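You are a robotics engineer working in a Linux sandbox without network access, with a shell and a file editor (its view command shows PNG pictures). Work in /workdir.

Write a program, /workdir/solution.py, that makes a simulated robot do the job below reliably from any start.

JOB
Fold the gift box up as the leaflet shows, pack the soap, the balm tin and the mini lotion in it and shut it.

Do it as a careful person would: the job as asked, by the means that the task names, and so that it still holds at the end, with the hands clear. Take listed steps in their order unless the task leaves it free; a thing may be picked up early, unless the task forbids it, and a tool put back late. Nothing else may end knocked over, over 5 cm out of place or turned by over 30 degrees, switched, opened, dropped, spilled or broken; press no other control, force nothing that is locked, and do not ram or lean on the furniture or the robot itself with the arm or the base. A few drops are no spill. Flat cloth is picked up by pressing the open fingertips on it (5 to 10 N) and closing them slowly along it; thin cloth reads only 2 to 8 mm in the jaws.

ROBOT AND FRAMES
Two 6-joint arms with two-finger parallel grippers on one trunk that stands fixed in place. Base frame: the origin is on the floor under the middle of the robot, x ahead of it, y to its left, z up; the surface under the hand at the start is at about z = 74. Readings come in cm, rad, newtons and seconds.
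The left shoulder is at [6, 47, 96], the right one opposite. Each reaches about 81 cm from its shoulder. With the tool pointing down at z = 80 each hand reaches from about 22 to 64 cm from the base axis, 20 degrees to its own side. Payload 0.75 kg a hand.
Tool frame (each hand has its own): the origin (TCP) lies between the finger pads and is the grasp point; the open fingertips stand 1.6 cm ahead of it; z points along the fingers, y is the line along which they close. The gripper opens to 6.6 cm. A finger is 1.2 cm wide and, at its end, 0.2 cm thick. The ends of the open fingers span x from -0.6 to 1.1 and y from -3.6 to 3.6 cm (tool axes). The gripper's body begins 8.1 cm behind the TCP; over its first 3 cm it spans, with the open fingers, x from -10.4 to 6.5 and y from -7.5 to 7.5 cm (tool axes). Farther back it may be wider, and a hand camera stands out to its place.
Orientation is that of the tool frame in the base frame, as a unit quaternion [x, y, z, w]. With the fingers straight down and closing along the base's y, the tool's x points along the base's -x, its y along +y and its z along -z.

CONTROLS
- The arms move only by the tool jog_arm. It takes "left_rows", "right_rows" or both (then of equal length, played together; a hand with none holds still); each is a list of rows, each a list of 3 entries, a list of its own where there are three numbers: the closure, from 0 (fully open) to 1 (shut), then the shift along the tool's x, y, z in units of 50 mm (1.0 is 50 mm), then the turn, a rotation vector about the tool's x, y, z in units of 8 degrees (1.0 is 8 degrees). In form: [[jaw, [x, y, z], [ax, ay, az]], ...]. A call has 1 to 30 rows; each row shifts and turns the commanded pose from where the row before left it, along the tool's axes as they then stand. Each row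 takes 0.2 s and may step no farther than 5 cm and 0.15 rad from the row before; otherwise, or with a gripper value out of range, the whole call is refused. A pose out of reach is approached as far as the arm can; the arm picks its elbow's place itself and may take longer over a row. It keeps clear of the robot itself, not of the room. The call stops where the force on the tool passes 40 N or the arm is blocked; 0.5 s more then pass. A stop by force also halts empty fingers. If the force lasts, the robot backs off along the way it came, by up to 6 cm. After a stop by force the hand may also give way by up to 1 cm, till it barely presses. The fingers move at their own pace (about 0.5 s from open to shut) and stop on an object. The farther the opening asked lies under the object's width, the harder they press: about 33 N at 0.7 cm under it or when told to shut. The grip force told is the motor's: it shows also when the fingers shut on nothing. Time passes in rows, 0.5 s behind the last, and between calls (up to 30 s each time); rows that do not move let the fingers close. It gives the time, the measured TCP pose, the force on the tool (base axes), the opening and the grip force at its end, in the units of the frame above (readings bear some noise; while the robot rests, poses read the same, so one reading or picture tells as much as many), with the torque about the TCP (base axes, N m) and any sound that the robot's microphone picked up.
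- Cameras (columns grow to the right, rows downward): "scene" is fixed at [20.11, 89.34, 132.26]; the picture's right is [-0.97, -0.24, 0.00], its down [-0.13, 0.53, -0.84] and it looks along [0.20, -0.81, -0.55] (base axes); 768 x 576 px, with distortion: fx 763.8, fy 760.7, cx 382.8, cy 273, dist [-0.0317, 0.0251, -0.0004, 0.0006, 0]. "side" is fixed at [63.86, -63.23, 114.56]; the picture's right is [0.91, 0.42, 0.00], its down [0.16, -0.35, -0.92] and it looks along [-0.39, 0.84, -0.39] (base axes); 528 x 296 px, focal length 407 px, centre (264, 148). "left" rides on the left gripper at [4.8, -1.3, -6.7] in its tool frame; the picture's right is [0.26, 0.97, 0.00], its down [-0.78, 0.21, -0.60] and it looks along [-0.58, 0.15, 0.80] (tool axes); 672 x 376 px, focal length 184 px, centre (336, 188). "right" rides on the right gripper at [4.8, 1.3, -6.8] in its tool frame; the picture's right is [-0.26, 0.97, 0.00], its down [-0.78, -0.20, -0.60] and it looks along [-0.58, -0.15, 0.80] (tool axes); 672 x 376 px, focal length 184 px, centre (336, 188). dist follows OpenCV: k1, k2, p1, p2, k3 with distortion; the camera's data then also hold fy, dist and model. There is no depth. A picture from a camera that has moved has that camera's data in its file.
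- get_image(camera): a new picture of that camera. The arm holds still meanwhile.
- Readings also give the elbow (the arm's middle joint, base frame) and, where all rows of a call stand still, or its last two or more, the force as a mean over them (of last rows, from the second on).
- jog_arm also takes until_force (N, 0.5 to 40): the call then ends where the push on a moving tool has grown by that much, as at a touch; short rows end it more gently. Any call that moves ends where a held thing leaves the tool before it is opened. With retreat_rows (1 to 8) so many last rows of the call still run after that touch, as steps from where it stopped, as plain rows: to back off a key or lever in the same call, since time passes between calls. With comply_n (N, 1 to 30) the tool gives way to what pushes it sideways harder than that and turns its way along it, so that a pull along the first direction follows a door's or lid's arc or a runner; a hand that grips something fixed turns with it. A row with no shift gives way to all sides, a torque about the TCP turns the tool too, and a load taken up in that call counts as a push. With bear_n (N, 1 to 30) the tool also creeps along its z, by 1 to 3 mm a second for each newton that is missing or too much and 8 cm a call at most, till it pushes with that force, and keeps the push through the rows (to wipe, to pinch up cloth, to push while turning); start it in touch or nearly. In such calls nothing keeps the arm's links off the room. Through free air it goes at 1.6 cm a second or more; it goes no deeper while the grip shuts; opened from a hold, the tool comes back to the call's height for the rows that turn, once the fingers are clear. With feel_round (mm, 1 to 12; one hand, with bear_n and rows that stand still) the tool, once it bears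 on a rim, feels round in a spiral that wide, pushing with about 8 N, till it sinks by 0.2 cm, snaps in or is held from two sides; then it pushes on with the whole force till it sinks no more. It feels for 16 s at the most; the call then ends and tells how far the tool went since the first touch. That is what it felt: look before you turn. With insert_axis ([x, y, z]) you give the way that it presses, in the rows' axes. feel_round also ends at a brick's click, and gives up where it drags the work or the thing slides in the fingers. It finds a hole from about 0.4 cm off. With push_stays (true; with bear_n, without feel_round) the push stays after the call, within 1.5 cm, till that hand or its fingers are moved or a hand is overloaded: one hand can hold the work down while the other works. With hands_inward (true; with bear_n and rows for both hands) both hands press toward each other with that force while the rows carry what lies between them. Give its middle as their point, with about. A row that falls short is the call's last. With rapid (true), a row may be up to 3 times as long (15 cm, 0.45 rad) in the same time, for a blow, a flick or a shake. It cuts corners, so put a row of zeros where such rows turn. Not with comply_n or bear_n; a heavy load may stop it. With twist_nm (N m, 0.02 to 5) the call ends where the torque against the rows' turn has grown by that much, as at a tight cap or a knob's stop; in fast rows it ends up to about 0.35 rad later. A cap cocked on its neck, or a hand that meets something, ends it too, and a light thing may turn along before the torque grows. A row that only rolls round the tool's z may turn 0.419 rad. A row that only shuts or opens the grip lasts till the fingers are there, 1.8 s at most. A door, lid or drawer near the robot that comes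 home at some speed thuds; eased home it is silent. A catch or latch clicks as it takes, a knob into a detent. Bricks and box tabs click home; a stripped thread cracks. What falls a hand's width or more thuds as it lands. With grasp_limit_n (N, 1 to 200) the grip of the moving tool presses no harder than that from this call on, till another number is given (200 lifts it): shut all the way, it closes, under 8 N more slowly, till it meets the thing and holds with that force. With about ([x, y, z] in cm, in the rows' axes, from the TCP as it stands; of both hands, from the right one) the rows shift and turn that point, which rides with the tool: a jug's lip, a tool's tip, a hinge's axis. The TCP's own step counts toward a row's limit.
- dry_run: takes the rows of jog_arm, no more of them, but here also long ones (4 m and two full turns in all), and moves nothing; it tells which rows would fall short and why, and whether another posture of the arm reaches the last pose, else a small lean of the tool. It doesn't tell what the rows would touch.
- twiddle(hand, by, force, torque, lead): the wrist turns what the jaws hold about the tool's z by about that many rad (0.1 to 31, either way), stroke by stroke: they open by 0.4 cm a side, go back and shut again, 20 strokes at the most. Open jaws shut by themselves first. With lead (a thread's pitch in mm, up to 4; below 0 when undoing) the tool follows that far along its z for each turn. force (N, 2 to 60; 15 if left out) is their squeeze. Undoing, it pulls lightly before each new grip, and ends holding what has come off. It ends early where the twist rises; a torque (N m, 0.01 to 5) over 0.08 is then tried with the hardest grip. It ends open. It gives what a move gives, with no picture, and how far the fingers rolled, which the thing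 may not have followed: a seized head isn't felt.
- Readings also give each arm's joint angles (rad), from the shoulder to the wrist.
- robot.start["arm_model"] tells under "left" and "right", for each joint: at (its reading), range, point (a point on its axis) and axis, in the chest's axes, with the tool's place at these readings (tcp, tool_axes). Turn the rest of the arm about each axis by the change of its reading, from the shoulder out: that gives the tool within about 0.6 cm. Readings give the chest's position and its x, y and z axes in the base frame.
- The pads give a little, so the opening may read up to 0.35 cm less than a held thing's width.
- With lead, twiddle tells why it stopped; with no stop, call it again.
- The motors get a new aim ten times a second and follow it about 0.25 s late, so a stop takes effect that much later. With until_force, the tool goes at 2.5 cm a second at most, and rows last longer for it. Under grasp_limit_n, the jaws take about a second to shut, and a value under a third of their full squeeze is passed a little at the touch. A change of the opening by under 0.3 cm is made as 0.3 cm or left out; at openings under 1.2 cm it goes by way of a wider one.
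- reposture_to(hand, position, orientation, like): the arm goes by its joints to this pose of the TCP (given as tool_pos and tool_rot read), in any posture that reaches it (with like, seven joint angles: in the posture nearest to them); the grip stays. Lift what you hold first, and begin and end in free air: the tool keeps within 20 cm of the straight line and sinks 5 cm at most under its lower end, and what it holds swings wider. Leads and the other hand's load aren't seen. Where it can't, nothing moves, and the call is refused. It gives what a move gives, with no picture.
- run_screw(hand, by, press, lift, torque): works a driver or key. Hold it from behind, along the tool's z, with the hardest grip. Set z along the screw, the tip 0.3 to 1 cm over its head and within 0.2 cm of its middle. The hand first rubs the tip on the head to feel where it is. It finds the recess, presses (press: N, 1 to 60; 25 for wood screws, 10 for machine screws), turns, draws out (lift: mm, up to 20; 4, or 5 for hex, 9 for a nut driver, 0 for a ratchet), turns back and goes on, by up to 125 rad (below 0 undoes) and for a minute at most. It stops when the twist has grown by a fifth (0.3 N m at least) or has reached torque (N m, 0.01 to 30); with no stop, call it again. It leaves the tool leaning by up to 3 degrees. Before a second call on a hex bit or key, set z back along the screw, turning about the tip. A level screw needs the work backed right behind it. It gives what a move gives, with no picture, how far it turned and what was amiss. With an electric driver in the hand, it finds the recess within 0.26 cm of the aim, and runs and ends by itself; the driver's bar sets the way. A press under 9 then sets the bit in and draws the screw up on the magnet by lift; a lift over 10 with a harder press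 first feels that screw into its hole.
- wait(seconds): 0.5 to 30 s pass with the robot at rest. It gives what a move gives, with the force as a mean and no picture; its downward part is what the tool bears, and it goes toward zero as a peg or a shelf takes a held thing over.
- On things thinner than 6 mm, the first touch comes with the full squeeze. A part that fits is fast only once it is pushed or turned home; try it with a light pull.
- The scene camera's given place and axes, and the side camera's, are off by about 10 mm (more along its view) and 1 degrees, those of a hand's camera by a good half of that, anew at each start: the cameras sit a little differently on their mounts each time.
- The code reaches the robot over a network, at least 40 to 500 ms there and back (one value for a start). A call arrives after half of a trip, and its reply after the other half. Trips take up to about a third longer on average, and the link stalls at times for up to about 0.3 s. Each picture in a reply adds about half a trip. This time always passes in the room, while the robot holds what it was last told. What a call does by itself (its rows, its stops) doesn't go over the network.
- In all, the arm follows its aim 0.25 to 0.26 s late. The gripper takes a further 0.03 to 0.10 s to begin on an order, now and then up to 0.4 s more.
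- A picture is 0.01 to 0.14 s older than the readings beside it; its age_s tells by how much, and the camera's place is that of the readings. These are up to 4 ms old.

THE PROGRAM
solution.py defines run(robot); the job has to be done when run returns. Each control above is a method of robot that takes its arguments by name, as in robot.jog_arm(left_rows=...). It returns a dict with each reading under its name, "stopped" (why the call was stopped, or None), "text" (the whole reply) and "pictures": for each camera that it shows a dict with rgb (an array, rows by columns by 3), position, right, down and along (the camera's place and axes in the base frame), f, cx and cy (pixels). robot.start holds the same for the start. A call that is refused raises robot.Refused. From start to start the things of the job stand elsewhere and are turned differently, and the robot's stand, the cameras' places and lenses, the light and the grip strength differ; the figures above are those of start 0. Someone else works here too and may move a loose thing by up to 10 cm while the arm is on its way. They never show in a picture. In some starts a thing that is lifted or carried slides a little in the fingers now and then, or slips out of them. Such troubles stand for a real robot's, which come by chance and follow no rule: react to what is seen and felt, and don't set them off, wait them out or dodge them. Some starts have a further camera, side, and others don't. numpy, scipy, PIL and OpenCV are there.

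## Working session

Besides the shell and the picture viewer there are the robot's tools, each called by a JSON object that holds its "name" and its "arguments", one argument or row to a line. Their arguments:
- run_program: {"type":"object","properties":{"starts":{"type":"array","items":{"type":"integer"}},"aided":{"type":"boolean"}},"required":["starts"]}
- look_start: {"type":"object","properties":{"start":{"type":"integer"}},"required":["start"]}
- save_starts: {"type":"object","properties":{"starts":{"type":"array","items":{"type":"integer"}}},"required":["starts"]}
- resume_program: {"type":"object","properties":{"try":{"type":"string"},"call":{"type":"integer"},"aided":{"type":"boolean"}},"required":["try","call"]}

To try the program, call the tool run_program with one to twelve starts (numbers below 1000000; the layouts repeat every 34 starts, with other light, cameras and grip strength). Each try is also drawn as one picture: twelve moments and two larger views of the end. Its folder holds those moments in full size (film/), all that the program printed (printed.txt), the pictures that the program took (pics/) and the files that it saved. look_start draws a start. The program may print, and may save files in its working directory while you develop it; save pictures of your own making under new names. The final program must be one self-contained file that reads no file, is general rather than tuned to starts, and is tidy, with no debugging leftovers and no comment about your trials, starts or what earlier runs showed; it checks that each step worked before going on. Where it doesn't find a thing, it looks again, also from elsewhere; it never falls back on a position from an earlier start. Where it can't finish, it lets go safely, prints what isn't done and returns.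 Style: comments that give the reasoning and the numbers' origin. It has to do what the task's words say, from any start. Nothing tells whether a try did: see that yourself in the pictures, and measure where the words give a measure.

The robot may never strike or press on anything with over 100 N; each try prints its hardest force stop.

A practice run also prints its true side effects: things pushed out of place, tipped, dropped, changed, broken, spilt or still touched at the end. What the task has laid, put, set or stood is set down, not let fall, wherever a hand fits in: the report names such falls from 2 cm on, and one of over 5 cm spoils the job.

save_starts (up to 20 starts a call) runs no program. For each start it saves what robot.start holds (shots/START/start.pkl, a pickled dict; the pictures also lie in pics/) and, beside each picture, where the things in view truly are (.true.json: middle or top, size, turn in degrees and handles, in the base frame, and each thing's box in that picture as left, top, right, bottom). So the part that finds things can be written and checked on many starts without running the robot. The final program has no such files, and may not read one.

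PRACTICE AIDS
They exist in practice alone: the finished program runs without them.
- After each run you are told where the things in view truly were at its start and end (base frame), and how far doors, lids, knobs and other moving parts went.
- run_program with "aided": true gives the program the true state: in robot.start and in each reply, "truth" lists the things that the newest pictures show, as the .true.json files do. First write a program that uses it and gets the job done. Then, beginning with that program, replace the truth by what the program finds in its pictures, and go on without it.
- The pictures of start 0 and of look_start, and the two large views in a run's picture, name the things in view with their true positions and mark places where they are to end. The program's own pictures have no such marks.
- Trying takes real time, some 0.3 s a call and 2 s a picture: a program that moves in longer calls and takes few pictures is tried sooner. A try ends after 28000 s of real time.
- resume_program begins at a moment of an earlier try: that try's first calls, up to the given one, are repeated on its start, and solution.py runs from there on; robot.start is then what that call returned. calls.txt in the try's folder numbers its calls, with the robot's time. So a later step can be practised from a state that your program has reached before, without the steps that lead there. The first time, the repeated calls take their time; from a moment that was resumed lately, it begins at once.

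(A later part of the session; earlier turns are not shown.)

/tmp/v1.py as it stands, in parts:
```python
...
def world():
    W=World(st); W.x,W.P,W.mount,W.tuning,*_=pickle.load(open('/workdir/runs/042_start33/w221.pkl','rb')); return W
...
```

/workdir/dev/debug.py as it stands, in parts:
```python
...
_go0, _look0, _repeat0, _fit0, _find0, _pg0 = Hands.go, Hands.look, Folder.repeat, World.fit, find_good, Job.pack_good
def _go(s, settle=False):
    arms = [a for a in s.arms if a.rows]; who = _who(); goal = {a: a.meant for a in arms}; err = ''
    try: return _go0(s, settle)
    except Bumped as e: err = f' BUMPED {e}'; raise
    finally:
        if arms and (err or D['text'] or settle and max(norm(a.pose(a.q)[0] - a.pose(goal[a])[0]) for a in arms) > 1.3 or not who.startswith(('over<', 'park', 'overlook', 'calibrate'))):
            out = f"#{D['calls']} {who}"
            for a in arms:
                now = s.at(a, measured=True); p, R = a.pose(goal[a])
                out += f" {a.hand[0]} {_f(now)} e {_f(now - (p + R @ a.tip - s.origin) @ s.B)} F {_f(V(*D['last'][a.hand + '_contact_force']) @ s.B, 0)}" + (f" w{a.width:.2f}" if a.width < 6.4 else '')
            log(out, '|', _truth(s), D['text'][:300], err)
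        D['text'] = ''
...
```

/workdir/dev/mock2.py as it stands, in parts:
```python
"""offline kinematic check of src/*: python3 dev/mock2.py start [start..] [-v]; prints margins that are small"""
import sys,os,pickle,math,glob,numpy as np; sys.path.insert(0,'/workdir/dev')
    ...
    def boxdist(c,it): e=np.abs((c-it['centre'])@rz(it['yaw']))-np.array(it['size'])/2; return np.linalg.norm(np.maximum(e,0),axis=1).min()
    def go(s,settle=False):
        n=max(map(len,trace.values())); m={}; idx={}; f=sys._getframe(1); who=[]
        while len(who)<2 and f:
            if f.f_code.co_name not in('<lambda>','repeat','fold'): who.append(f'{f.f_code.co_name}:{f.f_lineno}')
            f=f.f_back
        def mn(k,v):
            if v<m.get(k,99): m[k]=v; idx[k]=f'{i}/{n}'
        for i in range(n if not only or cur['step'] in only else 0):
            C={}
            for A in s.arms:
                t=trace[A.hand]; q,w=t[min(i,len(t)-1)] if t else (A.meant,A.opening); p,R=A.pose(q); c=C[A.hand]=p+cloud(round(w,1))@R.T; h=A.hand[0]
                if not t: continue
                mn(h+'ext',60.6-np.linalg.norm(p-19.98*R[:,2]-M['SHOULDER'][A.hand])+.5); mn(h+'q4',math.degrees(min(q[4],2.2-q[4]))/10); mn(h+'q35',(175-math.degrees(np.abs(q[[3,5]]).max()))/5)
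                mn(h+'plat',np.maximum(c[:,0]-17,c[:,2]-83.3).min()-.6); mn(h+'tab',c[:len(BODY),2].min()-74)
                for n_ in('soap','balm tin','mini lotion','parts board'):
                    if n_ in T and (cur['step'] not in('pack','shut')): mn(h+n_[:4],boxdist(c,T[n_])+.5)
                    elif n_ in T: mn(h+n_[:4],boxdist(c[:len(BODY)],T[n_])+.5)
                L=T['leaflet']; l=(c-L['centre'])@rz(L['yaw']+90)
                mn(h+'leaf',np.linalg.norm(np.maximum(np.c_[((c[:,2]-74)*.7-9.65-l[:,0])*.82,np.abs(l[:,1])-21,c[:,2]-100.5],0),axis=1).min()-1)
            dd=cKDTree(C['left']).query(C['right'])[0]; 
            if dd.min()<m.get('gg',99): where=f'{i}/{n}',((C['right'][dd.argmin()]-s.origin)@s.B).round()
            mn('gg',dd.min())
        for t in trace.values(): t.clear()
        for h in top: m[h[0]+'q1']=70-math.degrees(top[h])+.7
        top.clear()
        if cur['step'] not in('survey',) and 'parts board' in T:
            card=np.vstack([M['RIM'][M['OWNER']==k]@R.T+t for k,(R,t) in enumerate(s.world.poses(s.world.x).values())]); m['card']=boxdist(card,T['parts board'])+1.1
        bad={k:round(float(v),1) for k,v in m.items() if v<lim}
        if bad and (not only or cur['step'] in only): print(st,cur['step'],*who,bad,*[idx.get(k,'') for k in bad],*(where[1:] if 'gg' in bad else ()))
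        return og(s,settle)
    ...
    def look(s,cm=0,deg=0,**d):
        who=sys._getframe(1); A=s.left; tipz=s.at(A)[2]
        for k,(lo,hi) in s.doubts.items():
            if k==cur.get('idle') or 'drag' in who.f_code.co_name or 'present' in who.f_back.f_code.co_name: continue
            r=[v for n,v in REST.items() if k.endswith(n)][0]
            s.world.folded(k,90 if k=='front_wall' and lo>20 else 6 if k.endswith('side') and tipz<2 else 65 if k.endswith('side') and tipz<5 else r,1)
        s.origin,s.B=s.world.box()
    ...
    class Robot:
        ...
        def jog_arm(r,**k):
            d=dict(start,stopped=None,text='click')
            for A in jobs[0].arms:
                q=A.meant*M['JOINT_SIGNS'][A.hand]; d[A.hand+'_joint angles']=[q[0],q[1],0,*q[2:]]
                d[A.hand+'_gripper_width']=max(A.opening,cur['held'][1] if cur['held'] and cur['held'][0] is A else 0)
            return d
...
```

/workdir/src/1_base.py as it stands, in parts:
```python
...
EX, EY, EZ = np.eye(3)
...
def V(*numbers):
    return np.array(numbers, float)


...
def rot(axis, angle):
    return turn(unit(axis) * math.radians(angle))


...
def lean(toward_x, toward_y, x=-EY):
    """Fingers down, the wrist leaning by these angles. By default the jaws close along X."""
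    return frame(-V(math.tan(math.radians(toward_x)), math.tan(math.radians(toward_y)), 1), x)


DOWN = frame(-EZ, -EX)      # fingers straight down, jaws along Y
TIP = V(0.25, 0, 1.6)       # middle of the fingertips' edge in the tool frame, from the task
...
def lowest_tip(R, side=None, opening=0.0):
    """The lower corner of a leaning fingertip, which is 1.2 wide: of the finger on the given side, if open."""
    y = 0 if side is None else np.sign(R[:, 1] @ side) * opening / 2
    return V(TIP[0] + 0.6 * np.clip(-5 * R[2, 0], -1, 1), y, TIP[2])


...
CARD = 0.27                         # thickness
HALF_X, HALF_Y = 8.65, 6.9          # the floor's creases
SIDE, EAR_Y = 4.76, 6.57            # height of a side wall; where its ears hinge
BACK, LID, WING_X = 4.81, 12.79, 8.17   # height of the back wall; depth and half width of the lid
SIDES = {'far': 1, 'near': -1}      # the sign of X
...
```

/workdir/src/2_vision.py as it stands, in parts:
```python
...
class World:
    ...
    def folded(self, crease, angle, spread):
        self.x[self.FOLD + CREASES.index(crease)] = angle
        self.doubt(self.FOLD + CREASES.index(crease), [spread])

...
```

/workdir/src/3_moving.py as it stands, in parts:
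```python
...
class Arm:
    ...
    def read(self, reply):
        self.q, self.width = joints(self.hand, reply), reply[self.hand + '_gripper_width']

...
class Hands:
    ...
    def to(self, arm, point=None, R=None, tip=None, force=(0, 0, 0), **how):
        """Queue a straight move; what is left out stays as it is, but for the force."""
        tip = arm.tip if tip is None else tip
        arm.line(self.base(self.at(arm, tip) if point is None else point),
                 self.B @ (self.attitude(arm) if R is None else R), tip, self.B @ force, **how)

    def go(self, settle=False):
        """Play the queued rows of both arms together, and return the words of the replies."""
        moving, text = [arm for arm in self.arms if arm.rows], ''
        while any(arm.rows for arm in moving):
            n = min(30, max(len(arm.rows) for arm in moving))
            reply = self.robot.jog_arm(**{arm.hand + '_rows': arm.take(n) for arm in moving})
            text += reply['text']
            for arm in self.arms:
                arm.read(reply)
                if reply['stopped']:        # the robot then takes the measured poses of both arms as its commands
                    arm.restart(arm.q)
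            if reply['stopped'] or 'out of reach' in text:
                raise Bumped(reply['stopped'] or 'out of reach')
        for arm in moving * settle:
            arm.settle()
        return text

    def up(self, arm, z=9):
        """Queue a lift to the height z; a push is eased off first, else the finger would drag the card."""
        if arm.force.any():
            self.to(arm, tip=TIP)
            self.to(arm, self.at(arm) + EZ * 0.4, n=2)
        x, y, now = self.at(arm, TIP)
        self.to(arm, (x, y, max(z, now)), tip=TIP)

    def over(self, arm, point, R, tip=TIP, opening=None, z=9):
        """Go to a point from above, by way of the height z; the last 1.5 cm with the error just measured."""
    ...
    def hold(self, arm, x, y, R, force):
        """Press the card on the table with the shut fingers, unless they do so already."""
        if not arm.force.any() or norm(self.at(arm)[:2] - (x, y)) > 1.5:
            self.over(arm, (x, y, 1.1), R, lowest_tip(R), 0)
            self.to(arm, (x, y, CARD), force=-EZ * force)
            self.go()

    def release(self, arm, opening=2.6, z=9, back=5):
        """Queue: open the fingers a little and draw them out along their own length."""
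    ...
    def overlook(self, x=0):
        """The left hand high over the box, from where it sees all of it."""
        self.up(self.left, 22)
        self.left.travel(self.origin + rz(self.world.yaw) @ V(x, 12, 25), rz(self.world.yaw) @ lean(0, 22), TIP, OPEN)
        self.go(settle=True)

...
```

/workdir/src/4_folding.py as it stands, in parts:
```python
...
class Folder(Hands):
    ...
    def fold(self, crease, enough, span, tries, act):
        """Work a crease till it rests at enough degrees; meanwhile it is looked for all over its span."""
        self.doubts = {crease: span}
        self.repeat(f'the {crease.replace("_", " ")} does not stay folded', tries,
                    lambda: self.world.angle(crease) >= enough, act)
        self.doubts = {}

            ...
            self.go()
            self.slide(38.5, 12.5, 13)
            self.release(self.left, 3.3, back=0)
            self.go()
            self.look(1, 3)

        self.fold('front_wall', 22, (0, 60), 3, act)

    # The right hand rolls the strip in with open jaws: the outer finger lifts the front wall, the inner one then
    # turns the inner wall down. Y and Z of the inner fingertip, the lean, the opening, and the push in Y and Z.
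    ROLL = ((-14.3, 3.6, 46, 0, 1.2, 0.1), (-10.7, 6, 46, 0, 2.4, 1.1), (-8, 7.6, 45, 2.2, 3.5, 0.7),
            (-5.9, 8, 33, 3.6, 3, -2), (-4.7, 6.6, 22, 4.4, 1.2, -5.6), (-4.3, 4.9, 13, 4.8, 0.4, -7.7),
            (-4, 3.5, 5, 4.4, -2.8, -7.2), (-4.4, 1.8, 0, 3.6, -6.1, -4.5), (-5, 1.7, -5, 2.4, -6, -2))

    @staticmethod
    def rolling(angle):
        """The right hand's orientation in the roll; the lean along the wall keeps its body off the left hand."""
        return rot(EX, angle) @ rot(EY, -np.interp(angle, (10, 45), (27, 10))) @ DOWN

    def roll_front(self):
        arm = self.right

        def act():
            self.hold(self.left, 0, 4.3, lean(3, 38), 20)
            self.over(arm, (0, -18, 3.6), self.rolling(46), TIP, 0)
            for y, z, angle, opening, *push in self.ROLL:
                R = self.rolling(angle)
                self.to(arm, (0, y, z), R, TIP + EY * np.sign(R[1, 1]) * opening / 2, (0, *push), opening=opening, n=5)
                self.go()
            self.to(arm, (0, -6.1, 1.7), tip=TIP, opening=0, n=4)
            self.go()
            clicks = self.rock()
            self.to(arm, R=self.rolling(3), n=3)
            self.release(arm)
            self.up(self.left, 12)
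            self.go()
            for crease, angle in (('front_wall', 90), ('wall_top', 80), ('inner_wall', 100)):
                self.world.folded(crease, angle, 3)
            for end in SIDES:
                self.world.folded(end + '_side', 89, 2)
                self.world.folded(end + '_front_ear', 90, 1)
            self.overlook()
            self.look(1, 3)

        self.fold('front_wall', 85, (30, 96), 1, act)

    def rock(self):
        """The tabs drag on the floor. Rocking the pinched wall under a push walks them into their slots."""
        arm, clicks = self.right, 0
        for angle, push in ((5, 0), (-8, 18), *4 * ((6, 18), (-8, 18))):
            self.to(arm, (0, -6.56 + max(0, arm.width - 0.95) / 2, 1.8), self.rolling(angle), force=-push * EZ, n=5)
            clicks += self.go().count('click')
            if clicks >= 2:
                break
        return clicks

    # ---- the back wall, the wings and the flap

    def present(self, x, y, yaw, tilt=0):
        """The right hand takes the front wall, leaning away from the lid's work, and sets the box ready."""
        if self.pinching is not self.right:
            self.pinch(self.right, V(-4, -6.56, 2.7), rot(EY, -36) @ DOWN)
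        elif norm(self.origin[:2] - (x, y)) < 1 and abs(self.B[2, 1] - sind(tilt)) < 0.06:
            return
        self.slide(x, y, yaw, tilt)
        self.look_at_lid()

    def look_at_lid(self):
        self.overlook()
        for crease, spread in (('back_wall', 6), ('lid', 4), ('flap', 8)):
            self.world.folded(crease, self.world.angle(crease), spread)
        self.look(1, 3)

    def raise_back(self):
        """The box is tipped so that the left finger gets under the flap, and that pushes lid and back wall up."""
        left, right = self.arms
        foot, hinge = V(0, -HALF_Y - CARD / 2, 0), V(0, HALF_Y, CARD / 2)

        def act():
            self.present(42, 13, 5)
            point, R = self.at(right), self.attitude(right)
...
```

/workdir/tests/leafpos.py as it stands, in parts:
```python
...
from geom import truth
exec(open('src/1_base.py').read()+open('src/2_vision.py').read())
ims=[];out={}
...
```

```bash
cd /workdir && for r in 038 039 040 041; do echo "-- $r"; grep -E " K[0-9]+ | lam| hold|level" runs/${r}_start33/log.txt | sed -E 's/(fbe|nbe|fs|ns)=[89][0-9]\?? //g' | cut -c1-150 | head -20; done; ls runs/046_start8/film | tr '\n' ' '; sed -n 1,139p dev/sim.py | cut -c1-250 | head -70
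```

```text
-- 038
#170 hold l -0.1,3.2,0.1 e -0.1,0.2,-0.1 F -6,6,25 | 0.3,0.1,0.7 ffe=85 fw=34 nfe=86 
#174 K1 r -0.2,-14.1,3.8 e -0.2,0.2,0.2 F -1,-2,1 | 0.3,-0.0,0.7 ffe=85 fw=37 nfe=86 
#175 K2 r -0.3,-10.5,6.1 e -0.3,0.2,0.1 F -1,-2,1 | 0.3,-0.0,0.7 ffe=85 fw=61 iw=3 nfe=86 wt=3 
#176 K3 r -0.2,-7.3,7.6 e -0.2,0.3,0.3 F -2,-4,1 w2.2 | 0.3,-0.0,0.7 ffe=89 fw=88 iw=3 nfe=89 wt=4 
#177 K4 r -0.1,-5.6,7.7 e -0.1,-0.2,-0.1 F -3,-8,3 w3.5 | 0.3,-0.0,0.7 ffe=98 fw=92 iw=12 nfe=108 wt=17 
#178 K5 r -0.1,-4.4,6.8 e -0.1,0.1,0.3 F 0,-2,6 w4.4 | 0.3,-0.0,0.7 ffe=97 fw=91 iw=12 nfe=100 wt=46 
#179 K6 r -0.1,-4.4,4.7 e -0.1,-0.1,-0.2 F -1,-3,8 w4.8 | 0.3,-0.0,0.7 ffe=89 fw=84 iw=13 nfe=89 wt=93 
#180 K7 r -0.1,-4.4,3.3 e -0.1,-0.4,-0.2 F -2,-3,8 w4.4 | 0.3,-0.0,0.7 ffe=90 fw=88 iw=37 nfe=90 wt=97 
#181 K8 r -0.1,-5.0,1.6 e -0.1,-0.5,-0.2 F -0,3,7 w3.8 | 0.3,-0.0,0.7 ffe=90 fw=89 iw=61 nfe=90 wt=97 
#182 K9 r -0.2,-5.8,1.7 e -0.2,0.3,0.4 F -2,-6,2 w2.0 | 0.3,-0.3,-0.3 ffe=90 fw=89 iw=64 nfe=90 wt=96 
#183 K10 r -0.2,-6.4,1.7 e -0.2,0.2,0.4 F -3,-7,2 w2.0 | 0.3,-0.3,-0.3 ffe=90 fw=89 iw=65 nfe=90 wt=95 
-- 039
#170 hold l 0.2,3.2,0.1 e 0.2,0.2,-0.1 F -6,6,24 | 0.3,-0.0,0.7 ffe=85 fw=34 nfe=86 
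#174 K1 r -0.1,-14.2,3.8 e -0.1,0.1,0.2 F -1,-4,2 | 0.3,-0.0,0.7 ffe=85 fw=37 nfe=86 
#175 K2 r -0.2,-10.5,6.1 e -0.2,0.2,0.1 F 0,-2,-1 | 0.3,-0.0,0.7 ffe=85 fw=61 iw=3 nfe=86 wt=3 
#176 K3 r -0.2,-7.3,7.6 e -0.2,0.3,0.3 F -2,-5,1 w2.2 | 0.3,-0.0,0.7 ffe=89 fw=88 iw=3 nfe=89 wt=4 
#177 K4 r -0.1,-5.6,7.8 e -0.1,-0.2,0.0 F -3,-9,3 w3.5 | 0.3,-0.0,0.7 ffe=98 fw=92 iw=12 nfe=108 wt=17 
#178 K5 r -0.0,-4.4,6.8 e -0.0,0.1,0.3 F -1,-2,6 w4.4 | 0.3,-0.0,0.7 ffe=97 fw=91 iw=12 nfe=99 wt=46 
#179 K6 r -0.2,-4.4,4.7 e -0.2,-0.1,-0.2 F -1,-3,7 w4.8 | 0.3,-0.0,0.7 ffe=89 fw=84 iw=13 nfe=89 wt=93 
#180 K7 r -0.1,-4.5,3.2 e -0.1,-0.5,-0.3 F -2,-4,8 w4.4 | 0.3,-0.0,0.7 ffe=90 fw=88 iw=38 nfe=90 wt=97 
#181 K8 r -0.1,-4.9,1.7 e -0.1,-0.4,-0.1 F -0,3,6 w3.8 | 0.3,-0.0,0.7 ffe=90 fw=89 iw=61 nfe=90 wt=97 
#182 K9 r -0.1,-5.8,1.9 e -0.1,0.3,0.6 F -4,-5,1 w2.0 | 0.3,-0.3,0.7 ffe=90 fw=89 iw=63 nfe=90 wt=96 
#183 K10 r -0.1,-6.4,1.8 e -0.1,0.2,0.5 F -5,-8,3 w2.0 | 0.3,-0.3,0.7 ffe=90 fw=89 iw=64 nfe=90 wt=95 
#186 lam10 r -0.1,-6.6,1.9 e -0.1,-0.3,0.4 F 0,-1,3 w1.4 | 0.3,-0.2,0.7 ffe=90 fw=89 iw=93 nfe=90 wt=77 
#187 lam18 r -0.1,-6.6,2.0 e -0.1,-0.3,0.5 F -1,-1,6 w1.4 | 0.3,-0.2,0.7 ffe=90 fw=89 iw=106 nfe=90 wt=66 
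#188 lam25 r -0.1,-6.5,2.1 e -0.1,-0.2,0.6 F -2,-3,5 w1.8 | 0.3,-0.2,0.7 ffe=90 fw=89 iw=106 nfe=90 wt=60 
-- 040
#170 hold l -0.1,4.5,0.1 e -0.1,0.2,-0.2 F -5,6,26 | 0.3,-0.0,0.7 ffe=85 fw=34 nfe=86 
#174 K1 r -0.2,-14.2,3.9 e -0.2,0.1,0.3 F -2,-3,2 | 0.3,-0.0,0.7 ffe=85 fw=37 nfe=86 
#175 K2 r -0.2,-10.4,6.3 e -0.2,0.3,0.3 F -1,-3,-0 | 0.3,-0.0,0.7 ffe=85 fw=61 iw=3 nfe=86 wt=3 
#176 K3 r -0.3,-7.8,7.8 e -0.3,0.2,0.2 F -2,-4,1 w2.2 | 0.3,-0.0,0.7 ffe=88 fw=84 iw=3 nfe=89 wt=4 
#177 K4 r -0.2,-6.1,7.8 e -0.2,-0.2,-0.2 F -4,-8,3 w3.6 | 0.3,-0.0,0.7 ffe=94 fw=91 iw=10 nfe=98 wt=13 
#178 K5 r -0.1,-4.7,6.9 e -0.1,-0.0,0.3 F -1,-3,7 w4.4 | 0.3,-0.0,0.7 ffe=97 fw=91 iw=12 nfe=102 wt=42 
#179 K6 r -0.1,-4.5,4.7 e -0.1,-0.2,-0.2 F -2,-3,7 w4.8 | 0.3,-0.0,0.7 ffe=90 fw=86 iw=13 nfe=90 wt=94 
#180 K7 r 0.1,-4.4,3.3 e 0.1,-0.4,-0.2 F -3,-3,8 w4.4 | 0.3,-0.0,0.7 ffe=90 fw=88 iw=37 nfe=90 wt=97 
#181 K8 r 0.2,-5.0,1.7 e 0.2,-0.6,-0.1 F -4,-3,6 w3.7 | 0.4,-0.1,0.7 ffe=90 fw=89 iw=62 nfe=90 wt=97 
#182 K9 r 0.1,-5.2,1.8 e 0.1,-0.2,0.1 F -2,1,1 w2.5 | 0.3,-0.2,-0.3 ffe=90 fw=89 iw=62 nfe=90 wt=97 
#183 K10 r 0.2,-6.5,2.0 e 0.2,-0.4,0.3 F -6,-15,4 w1.7 | 0.4,-0.2,0.7 ffe=92 fw=91 iw=90 nfe=92 wt=76 
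#184 lam2 r 0.2,-6.8,2.0 e 0.2,-0.6,0.3 F -1,1,4 w0.8 | 0.4,-0.2,0.7 ffe=90 fw=90 iw=111 nfe=90 wt=69 
#185 lam8 r 0.3,-6.7,2.1 e 0.3,-0.1,0.4 F 4,6,1 w1.0 | 0.4,-0.2,0.7 ffe=90 fw=90 iw=112 nfe=90 wt=68 
#186 lam13 r 0.3,-6.7,2.1 e 0.3,-0.1,0.4 F 3,5,1 w1.2 | 0.4,-0.2,0.7 ffe=90 fw=90 iw=113 nfe=90 wt=63 
#187 lam4 r 0.2,-6.9,2.0 e 0.2,-0.4,0.3 F -3,-8,2 w0.9 | 0.4,-0.2,0.7 ffe=90 fw=90 iw=103 nfe=90 wt=77 
#188 lam-5 r 0.3,-6.9,1.9 e 0.3,-0.3,0.2 F -5,-10,1 w0.9 | 0.4,-0.2,0.7 ffe=90 fw=90 iw=99 nfe=90 wt=81 ['heard: click, click']
#189 lam2 r 0.2,-6.9,1.9 e 0.2,-0.3,0.2 F 4,5,-0 w0.8 | 0.4,-0.2,0.7 ffe=90 fw=90 iw=102 nfe=90 wt=79 
#190 lam8 r 0.2,-6.9,1.9 e 0.2,-0.3,0.2 F 5,8,-1 w1.0 | 0.4,-0.2,-0.3 ffe=90 fw=90 iw=103 nfe=90 wt=77 
#191 lam0 r 0.2,-6.9,1.9 e 0.2,-0.4,0.2 F -3,-8,1 w0.8 | 0.4,-0.3,-0.3 ffe=90 fw=90 iw=102 nfe=90 wt=78 
#192 lam-5 r 0.2,-6.9,1.9 e 0.2,-0.4,0.2 F -3,-9,1 w0.9 | 0.4,-0.3,-0.3 ffe=90 fw=90 iw=101 nfe=90 wt=80 
-- 041
#170 hold l 0.1,4.5,0.1 e 0.1,0.2,-0.2 F -3,2,22 | 0.3,0.1,0.7 ffe=85 fw=34 nfe=86 
#174 K1 r -0.1,-14.1,3.8 e -0.1,0.2,0.2 F -1,-4,2 | 0.3,0.1,0.7 ffe=85 fw=37 nfe=86 
#175 K2 r -0.2,-10.4,6.3 e -0.2,0.3,0.3 F -1,-1,-1 | 0.3,0.1,0.7 ffe=85 fw=61 iw=3 nfe=86 wt=3 
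#176 K3 r -0.3,-7.7,7.8 e -0.3,0.3,0.2 F -2,-4,0 w2.2 | 0.3,0.1,0.7 ffe=88 fw=84 iw=3 nfe=89 wt=4 
#177 K4 r -0.1,-6.1,8.0 e -0.1,-0.2,0.0 F -3,-7,3 w3.6 | 0.3,0.1,0.7 ffe=92 fw=91 iw=9 nfe=95 wt=12 
#178 K5 r -0.1,-4.5,7.0 e -0.1,0.2,0.4 F -2,-3,8 w4.4 | 0.3,0.1,0.7 ffe=96 fw=91 iw=12 nfe=103 wt=42 
#179 K6 r -0.1,-4.4,4.7 e -0.1,-0.1,-0.2 F -1,-3,6 w4.8 | 0.3,0.1,0.7 ffe=89 fw=85 iw=12 nfe=89 wt=94 
#180 K7 r -0.0,-4.3,3.4 e -0.0,-0.3,-0.1 F -2,-3,7 w4.5 | 0.3,0.1,0.7 ffe=90 fw=88 iw=34 nfe=90 wt=97 
#181 K8 r 0.3,-4.9,1.8 e 0.3,-0.5,0.0 F -4,-3,4 w3.7 | 0.3,0.1,0.7 ffe=90 fw=89 iw=61 nfe=90 wt=98 
#182 K10 r 0.2,-6.4,2.1 e 0.2,-0.3,0.4 F -6,-14,4 w1.7 | 0.3,-0.1,0.7 ffe=91 fw=91 iw=88 nfe=91 wt=78 
#183 lam5 r 0.3,-6.7,2.1 e 0.3,-0.5,0.3 F 0,0,3 w0.9 | 0.3,-0.0,0.7 ffe=90 fw=90 iw=112 nfe=90 wt=68 
#184 lam-5 r 0.3,-6.7,2.1 e 0.3,-0.1,0.3 F -2,-7,14 w0.9 | 0.3,-0.0,0.7 ffe=90 fw=90 iw=101 nfe=90 wt=79 
#185 lam13 r 0.3,-6.5,2.0 e 0.3,0.0,0.2 F 6,10,-1 w1.2 | 0.3,-0.0,0.7 ffe=90 fw=90 iw=109 nfe=90 wt=70 
#186 lam-5 r 0.2,-6.8,2.0 e 0.2,-0.4,0.2 F -6,-11,16 w0.9 | 0.3,-0.1,-0.3 ffe=90 fw=90 iw=109 nfe=90 wt=71 
#187 lam13 r 0.2,-6.6,2.0 e 0.2,-0.1,0.2 F 4,7,-1 w1.2 | 0.3,-0.1,-0.3 ffe=90 fw=90 iw=113 nfe=90 wt=63 
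#188 lam-6 r 0.1,-6.9,1.8 e 0.1,-0.5,-0.0 F -3,-8,20 w0.9 | 0.2,-0.2,-0.3 ffe=90 fw=90 iw=100 nfe=90 wt=81 ['heard: click, click']
#189 level r 0.1,-6.9,1.7 e 0.1,-0.5,-0.1 F 3,6,-3 w0.9 | 0.2,-0.2,-0.3 ffe=90 fw=90 iw=100 nfe=90 wt=80 
#236 hold r -0.0,-6.7,5.1 e -0.0,-0.1,0.1 F -5,-6,25 | -0.0,-0.1,-0.2 bw=35 ffe=91 gw=86 f=79 fw=91 iw=99 nfe=90 wt=80 
00_0s.png 01_25s.png 02_61s.png 03_81s.png 04_107s.png 05_128s.png 06_182s.png 07_236s.png 08_305s.png 09_351s.png 10_423s.png 11_441s.png """My own stand-in for the robot and the card, built from measured numbers. usage: Sim(start).  """
import sys,os,math,pickle,numpy as np,mujoco,cv2
from scipy.spatial.transform import Rotation as Rot
V=lambda *a:np.array(a,float)
exec(open('/workdir/dev/kin.py').read())
HALF=V(.0028,.013,.007,.0045,.003,.0055); STIFF=V(88,250,220,50,80,15)
def sag(q): return V(0,-.023-.028*(math.sin(q[1]+A1)-.6),-.0065,0,-.003,0)
T=.135
def mir(p): return p+[(-x,y) for x,y in p[::-1]]
PAN={'base':(None,None,None,0,mir([(8.65,-6.9),(8.65,6.9)]))}
for n,g in(('right',1),('left',-1)):
    m=lambda p:[(g*x,y) for x,y in p]
    PAN[n+' side']=('base',(g*8.65,0),(0,-g),13.1,m([(8.65,-6.57),(13.41,-6.57),(13.41,6.57),(8.65,6.57)]))
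    PAN[n+' front ear']=(n+' side',(g*11,-6.57),(-1,0),4.4,m([(8.9,-6.57),(13.25,-6.57),(13.2,-10.7),(12.3,-12.4),(8.9,-12.4)]))
    PAN[n+' back ear']=(n+' side',(g*11,6.57),(1,0),4.4,m([(8.9,6.57),(13.25,6.57),(13.1,10),(12,11.95),(8.9,11.95)]))
PAN['front wall']=('base',(0,-6.9),(-1,0),17,mir([(8.6,-6.9),(8.6,-11.72)]))
PAN['wall top']=('front wall',(0,-11.72),(-1,0),17,mir([(8.4,-11.72),(8.4,-12.4)]))
PAN['inner wall']=('wall top',(0,-12.4),(-1,0),16.6,mir([(8.3,-12.4),(8.0,-16.9)]))
PAN['back wall']=('base',(0,6.9),(1,0),17,mir([(8.5,6.9),(8.5,11.71)]))
PAN['lid']=('back wall',(0,11.71),(1,0),16.3,mir([(8.17,11.71),(8.17,24.5)]))
for n,g in(('right',1),('left',-1)):
    PAN[n+' lid wing']=('lid',(g*8.17,18),(0,-g),11.7,[(g*x,y) for x,y in[(8.17,12.36),(9.3,12.7),(10.2,13.55),(11.17,14.88),(12.1,16.7),(12.1,22.27),(8.17,23.65)]])
PAN['lid flap']=('lid',(0,24.5),(1,0),14.8,mir([(7.66,24.5),(6.46,28.34)]))
S=lambda v:' '.join(f'{x:.6f}' for x in np.ravel(v))
ITEMS={'soap':(7.5,4.8,2.2),'balm tin':(4.9,4.9,2.0),'mini lotion':(3.8,10.1,2.2)}
def xml(mu=(1.0,.45)):
    meshes=[]
    def mesh(n,P): meshes.append(f'<mesh name="{n}" vertex="{S(np.array(P)/100)}"/>')
    def body(n):
        par,o,ax,ln,poly=PAN[n]; mesh(n,[(x,y,z) for x,y in poly for z in(-T,T)])
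        j='<freejoint name="base"/>' if par is None else f'<joint name="{n}" pos="{S(V(*o,0)/100)}" axis="{ax[0]} {ax[1]} 0" stiffness="{.0155*ln}" damping="{.0155*ln*.04}" frictionloss="{.0155*ln*.035}" armature="1e-4" solreffriction=".004 1" solimp
        return f'<body name="{n}">{j}<geom name="{n}" type="mesh" mesh="{n}" density="200" friction="{mu[1]}"/>'+''.join(body(k) for k in PAN if PAN[k][0]==n)+'</body>'
    for g in(-1,1): mesh(f'f{g}',[(.25+sx*(.6+.315*h),g*y,1.6-h) for h in(0,7.3) for sx in(-1,1) for y in(.105*h,.2+.424*h)])
    def arm(h):
        J=lambda i,ax:f'<joint name="{h}{i}" axis="{ax}" frictionloss="{HALF[i]*STIFF[i]}" damping="{STIFF[i]*.08}" armature="{STIFF[i]*.001}" solreffriction=".004 1" solimpfriction=".99 .999 .001"/><inertial pos="0 0 0" mass=".2" diaginertia=".001 .
        bx=lambda n,x0,x1,y,h0,h1:f'<geom name="{h} {n}" type="box" pos="{(x0+x1)/200} 0 {(1.6-(h0+h1)/2)/100}" size="{(x1-x0)/200} {y/100} {(h1-h0)/200}" mass=".01"/>'
        fing=''.join(f'<body gravcomp="1"><joint name="{h}f{g}" type="slide" axis="0 {g} 0" damping="150" armature="1" range="0 .033"/><geom name="{h} finger{g}" type="mesh" mesh="f{g}" mass=".02" friction="{mu[0]}"/></body>' for g in(-1,1))
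        q=Rot.from_matrix(R0).as_quat()
        return (f'<body gravcomp="1" pos="{S(SH[h]/100)}">{J(0,"0 0 1")}<body gravcomp="1">{J(1,"0 1 0")}<body gravcomp="1" pos=".06 0 .3" euler="0 -90 0">{J(2,"0 1 0")}<body gravcomp="1" pos=".3 0 0">{J(3,"1 0 0")}<body gravcomp="1">{J(4,"0 1 0")}<b
          f'<body gravcomp="1" name="{h} tool" pos="{L3/100} 0 0" quat="{q[3]} {S(q[:3])}">{bx("rail",-3,3.5,7.6,9.7,13)}{bx("cam",4.8,6.5,2.2,8.2,10.5)}{bx("block",-11,-6,2.2,11.2,16)}{fing}'+'</body>'*7)
    items=''.join(f'<body name="{n}"><freejoint name="{n}"/><geom name="{n}" mass=".06" friction=".5" '+(f'type="cylinder" size="{d[0]/200} {d[2]/200}"' if 'tin' in n else f'type="box" size="{S(V(*d)/200)}"')+'/></body>' for n,d in ITEMS.items())
    w=body('base')+arm('left')+arm('right')+items
    act=''.join(f'<position name="{h}{i}" joint="{h}{i}" kp="{STIFF[i]}"/>' for h in('left','right') for i in range(6))+''.join(f'<position joint="{h}f{g}" kp="9400" forcerange="-33 33"/>' for h in('left','right') for g in(-1,1))
    eq=''.join(f'<joint joint1="{h}f1" joint2="{h}f-1" solref=".004 1"/>' for h in('left','right'))
    return f'<mujoco><option timestep=".002" integrator="implicitfast" cone="elliptic" impratio="10"><flag multiccd="enable"/></option><default><geom solref=".004 1" solimp=".99 .999 .001"/></default><asset>{"".join(meshes)}</asset><worldbody><geom n
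class Sim:
    def __init__(s,pose=(40,21,-5),folds={},err=0,seed=0,mu=(1.0,.45),items=None):
        s.m=m=mujoco.MjModel.from_xml_string(xml(mu)); s.d=d=mujoco.MjData(m); rng=np.random.default_rng(seed)
        d.qpos[:7]=[pose[0]/100,pose[1]/100,.74+T/100,math.cos(math.radians(pose[2]/2)),0,0,math.sin(math.radians(pose[2]/2))]
        s.H=[n for n in PAN if n!='base']; s.hi=np.array([m.joint(n).qposadr[0] for n in s.H])
        s.hj=np.array([m.joint(n).id for n in s.H]); s.My=np.array([.012*PAN[n][3] for n in s.H]); s.live=np.ones(len(s.H),bool)
        for n,v in folds.items(): i=m.joint(n).qposadr[0]; d.qpos[i]=m.qpos_spring[i]=math.radians(v)
        for k,n in enumerate(ITEMS):
            x,y,a=(*(V(*pose[:2])+Rz(math.radians(pose[2]))[:2,:2]@V(*[(-3,-1.8),(4,-1.8),(0,3.6)][k])),pose[2]+90*(k==2)) if items=='in' else items[n] if items else (41+9*k,-20,100 if k<2 else 10); i=m.joint(n).qposadr[0]; d.qpos[i:i+7]=[x/100,y/100
        s.A={}
        for k,h in enumerate(('left','right')):
            q=ik(h,V(35,25 if k==0 else -15,99),np.diag([-1.,1,-1])); i=m.joint(h+'0').qposadr[0]; d.qpos[i:i+6]=q; d.qpos[i+6:i+8]=.033
            s.A[h]=dict(i=i,k=k,qc=q+sag(q),aim=q+sag(q),jaw=0.,off=rng.normal(0,err,3))
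            m.body_pos[m.joint(h+'0').bodyid[0]]+=s.A[h]['off']/100
        s.latched=False
        if folds.get('inner wall',0)>=90: s.latch()
        s.film=[]; s.hits={}; s.run(.4); s.start=s.reply(); s.rec=False
    def run(s,t,goal=None):
        m,d=s.m,s.d; n=int(round(t/.02)); a0={h:A['qc'].copy() for h,A in s.A.items()}
        for i in range(1,n+1):
            for h,A in s.A.items():
                if goal and h in goal: A['qc']=a0[h]+(goal[h]-a0[h])*i/n
                A['aim']+=(A['qc']-A['aim'])*.15; d.ctrl[6*A['k']:6*A['k']+6]=A['aim']-sag(d.qpos[A['i']:A['i']+6]); d.ctrl[12+2*A['k']:14+2*A['k']]=.033*(1-A['jaw'])-(.004 if A['jaw']>=1 else 0)
            mujoco.mj_step(m,d,10); s.crease()
            if not s.latched and d.qpos[m.joint('front wall').qposadr[0]]>1.3:
```

```bash
cd /workdir && python3 - <<'EOF'
p='src/4_folding.py'; s=open(p).read()
a=s.index("    # The right hand rolls the strip in"); b=s.index("    # ---- the back wall, the wings")
s=s[:a]+'''    @staticmethod
    def rolling(angle):
        """The right hand's orientation in the roll; the lean along the wall keeps its body off the left hand."""
        return rot(EX, angle) @ rot(EY, -np.interp(angle, (10, 45), (27, 10))) @ DOWN

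    def roll(self, wall, strip):
        """The right hand's inner finger on the inner wall: the front wall raised, and the strip turned in, so far.

        The finger stays 3.3 cm out on the inner wall; a shorter lever jams on the ears. Meanwhile the jaws open,
        so that the outer finger comes down outside the front wall.
        """
        def along(angle):
            return rot(EX, -angle) @ -EY

        inward = along(wall + strip + 90)
        point = (V(-1.5, -HALF_Y, CARD / 2) + FRONT * along(wall) + TOP * along(wall + np.clip(strip - 10, 0, 90))
                 + 3.3 * along(wall + strip) - inward * CARD / 2)
        R = self.rolling(np.interp(strip, (0, 40, 100, 160), (45, 28, 10, -3)))
        opening = np.interp(strip, (0, 60, 100, 160), (0, point[1] + 8.7, point[1] + 7.9, point[1] + 7.7))
        force = 22 / (3.3 + TOP * (strip < 100) + FRONT * (strip == 0))     # these creases resist with 22 N cm
        self.to(self.right, point, R, TIP + EY * np.sign(R[1, 1]) * opening / 2, force * inward, opening=opening, n=3)

    def roll_front(self):
        left, right = self.arms

        def act():
            self.hold(left, 0, 4.3, lean(3, 38), 20)
            self.over(right, (-1.5, -18, 3.4), self.rolling(45), TIP, 0)
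            for wall in (22, 38, 55, 72, 90):
                self.roll(wall, 0)
            for strip in range(20, 161, 20):
                self.roll(91, strip)
                self.go()
            # The tabs drag on the floor, so the finger rises as the jaws shut: its friction lifts them.
            self.to(right, (-1.5, -6.56, 2.6), tip=TIP, force=2 * EZ, opening=0, n=5)
            heard = self.go()
            self.to(right, (-1.5, -6.56, 2.3), self.rolling(0), n=4)
            heard += self.go(grasp_limit_n=9)
            R = lean(14, 33)
            self.over(left, (6.3, -6.3, 6), R, lowest_tip(R), 0)
            for force in (12, 20, 28):
                if 'click' not in heard:
                    self.to(left, (6.3, -6.3, 5.05), force=-force * EZ)
                    heard += self.go()
            self.up(left, 12)
            self.go()
            self.release(right)
            self.go(grasp_limit_n=200)
            for crease, angle in (('front_wall', 90), ('wall_top', 80), ('inner_wall', 100)):
                self.world.folded(crease, angle, 3)
            for end in SIDES:
                self.world.folded(end + '_side', 89, 2)
                self.world.folded(end + '_front_ear', 90, 1)
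            self.overlook()
            self.look(1, 3)

        self.fold('front_wall', 85, (30, 96), 1, act)

'''+s[b:]
open(p,'w').write(s)
p='src/1_base.py'; s=open(p).read()
s=s.replace("BACK, LID, WING_X =","FRONT, TOP = 4.82, 0.68             # height of the front wall; width of its top\nBACK, LID, WING_X =")
open(p,'w').write(s)
p='src/3_moving.py'; s=open(p).read()
s=s.replace("def go(self, settle=False):","def go(self, settle=False, **options):").replace("for arm in moving})","for arm in moving}, **options)")
open(p,'w').write(s)
p='dev/debug.py'; s=open(p).read()
s=s.replace("def _go(s, settle=False):","def _go(s, settle=False, **k):").replace("_go0(s, settle)","_go0(s, settle, **k)")
open(p,'w').write(s)
p='dev/mock2.py'; s=open(p).read()
s=s.replace("def go(s,settle=False):","def go(s,settle=False,**kw):").replace("text='click'","text=''")
open(p,'w').write(s)
EOF
python3 dev/mock2.py 23 33 -m --roll_front; dev/mk runs/046_start23/w152.pkl stop=raise_back
```

```text
23 roll_front over:753 hold:758 {'lq4': 1.3} 0/7
23 roll_front over:753 act:1183 {'rsoap': 1.4, 'rbalm': 1.5} 0/1 0/1
23 roll_front act:1188 roll_front:1212 {'rsoap': 0.7, 'rbalm': 1.7} 2/18 0/18
23 roll_front over:753 act:1195 {'gg': 0.1} 16/17 [ 3. -4. 19.]
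23 roll_front over:753 act:1195 {'gg': 0.3} 0/1 [ 3. -4. 17.]
23 roll_front act:1199 roll_front:1212 {'gg': 0.1} 1/3 [ 3. -4. 17.]
23 roll_front act:1199 roll_front:1212 {'gg': 0.4} 0/2 [ 3. -4. 17.]
23 roll_front act:1199 roll_front:1212 {'gg': 0.4} 0/2 [ 3. -4. 17.]
23 roll_front act:1201 roll_front:1212 {'gg': 0.0} 7/11 [ 3. -4. 17.]
23 roll_front act:1203 roll_front:1212 {'gg': 0.6} 5/6 [ 1. -4. 24.]
23 roll_front overlook:804 act:1209 {'gg': 1.1} 0/10 [ 0. -4. 26.]
33 roll_front over:753 hold:758 {'lq4': 1.3} 0/7
33 roll_front over:753 act:1183 {'rsoap': 1.9} 0/1
33 roll_front act:1188 roll_front:1212 {'rsoap': 2.0} 0/18
33 roll_front over:753 act:1195 {'gg': 0.1} 16/17 [ 3. -4. 19.]
33 roll_front over:753 act:1195 {'gg': 0.3} 0/1 [ 3. -4. 17.]
33 roll_front act:1199 roll_front:1212 {'gg': 0.1} 1/3 [ 3. -4. 17.]
33 roll_front act:1199 roll_front:1212 {'gg': 0.4} 0/2 [ 3. -4. 17.]
33 roll_front act:1199 roll_front:1212 {'gg': 0.4} 0/2 [ 3. -4. 17.]
33 roll_front act:1201 roll_front:1212 {'gg': 0.0} 7/11 [ 3. -4. 17.]
33 roll_front act:1203 roll_front:1212 {'gg': 0.6} 5/6 [ 1. -4. 24.]
33 roll_front overlook:804 act:1209 {'gg': 1.1} 0/10 [ 0. -4. 26.]
```

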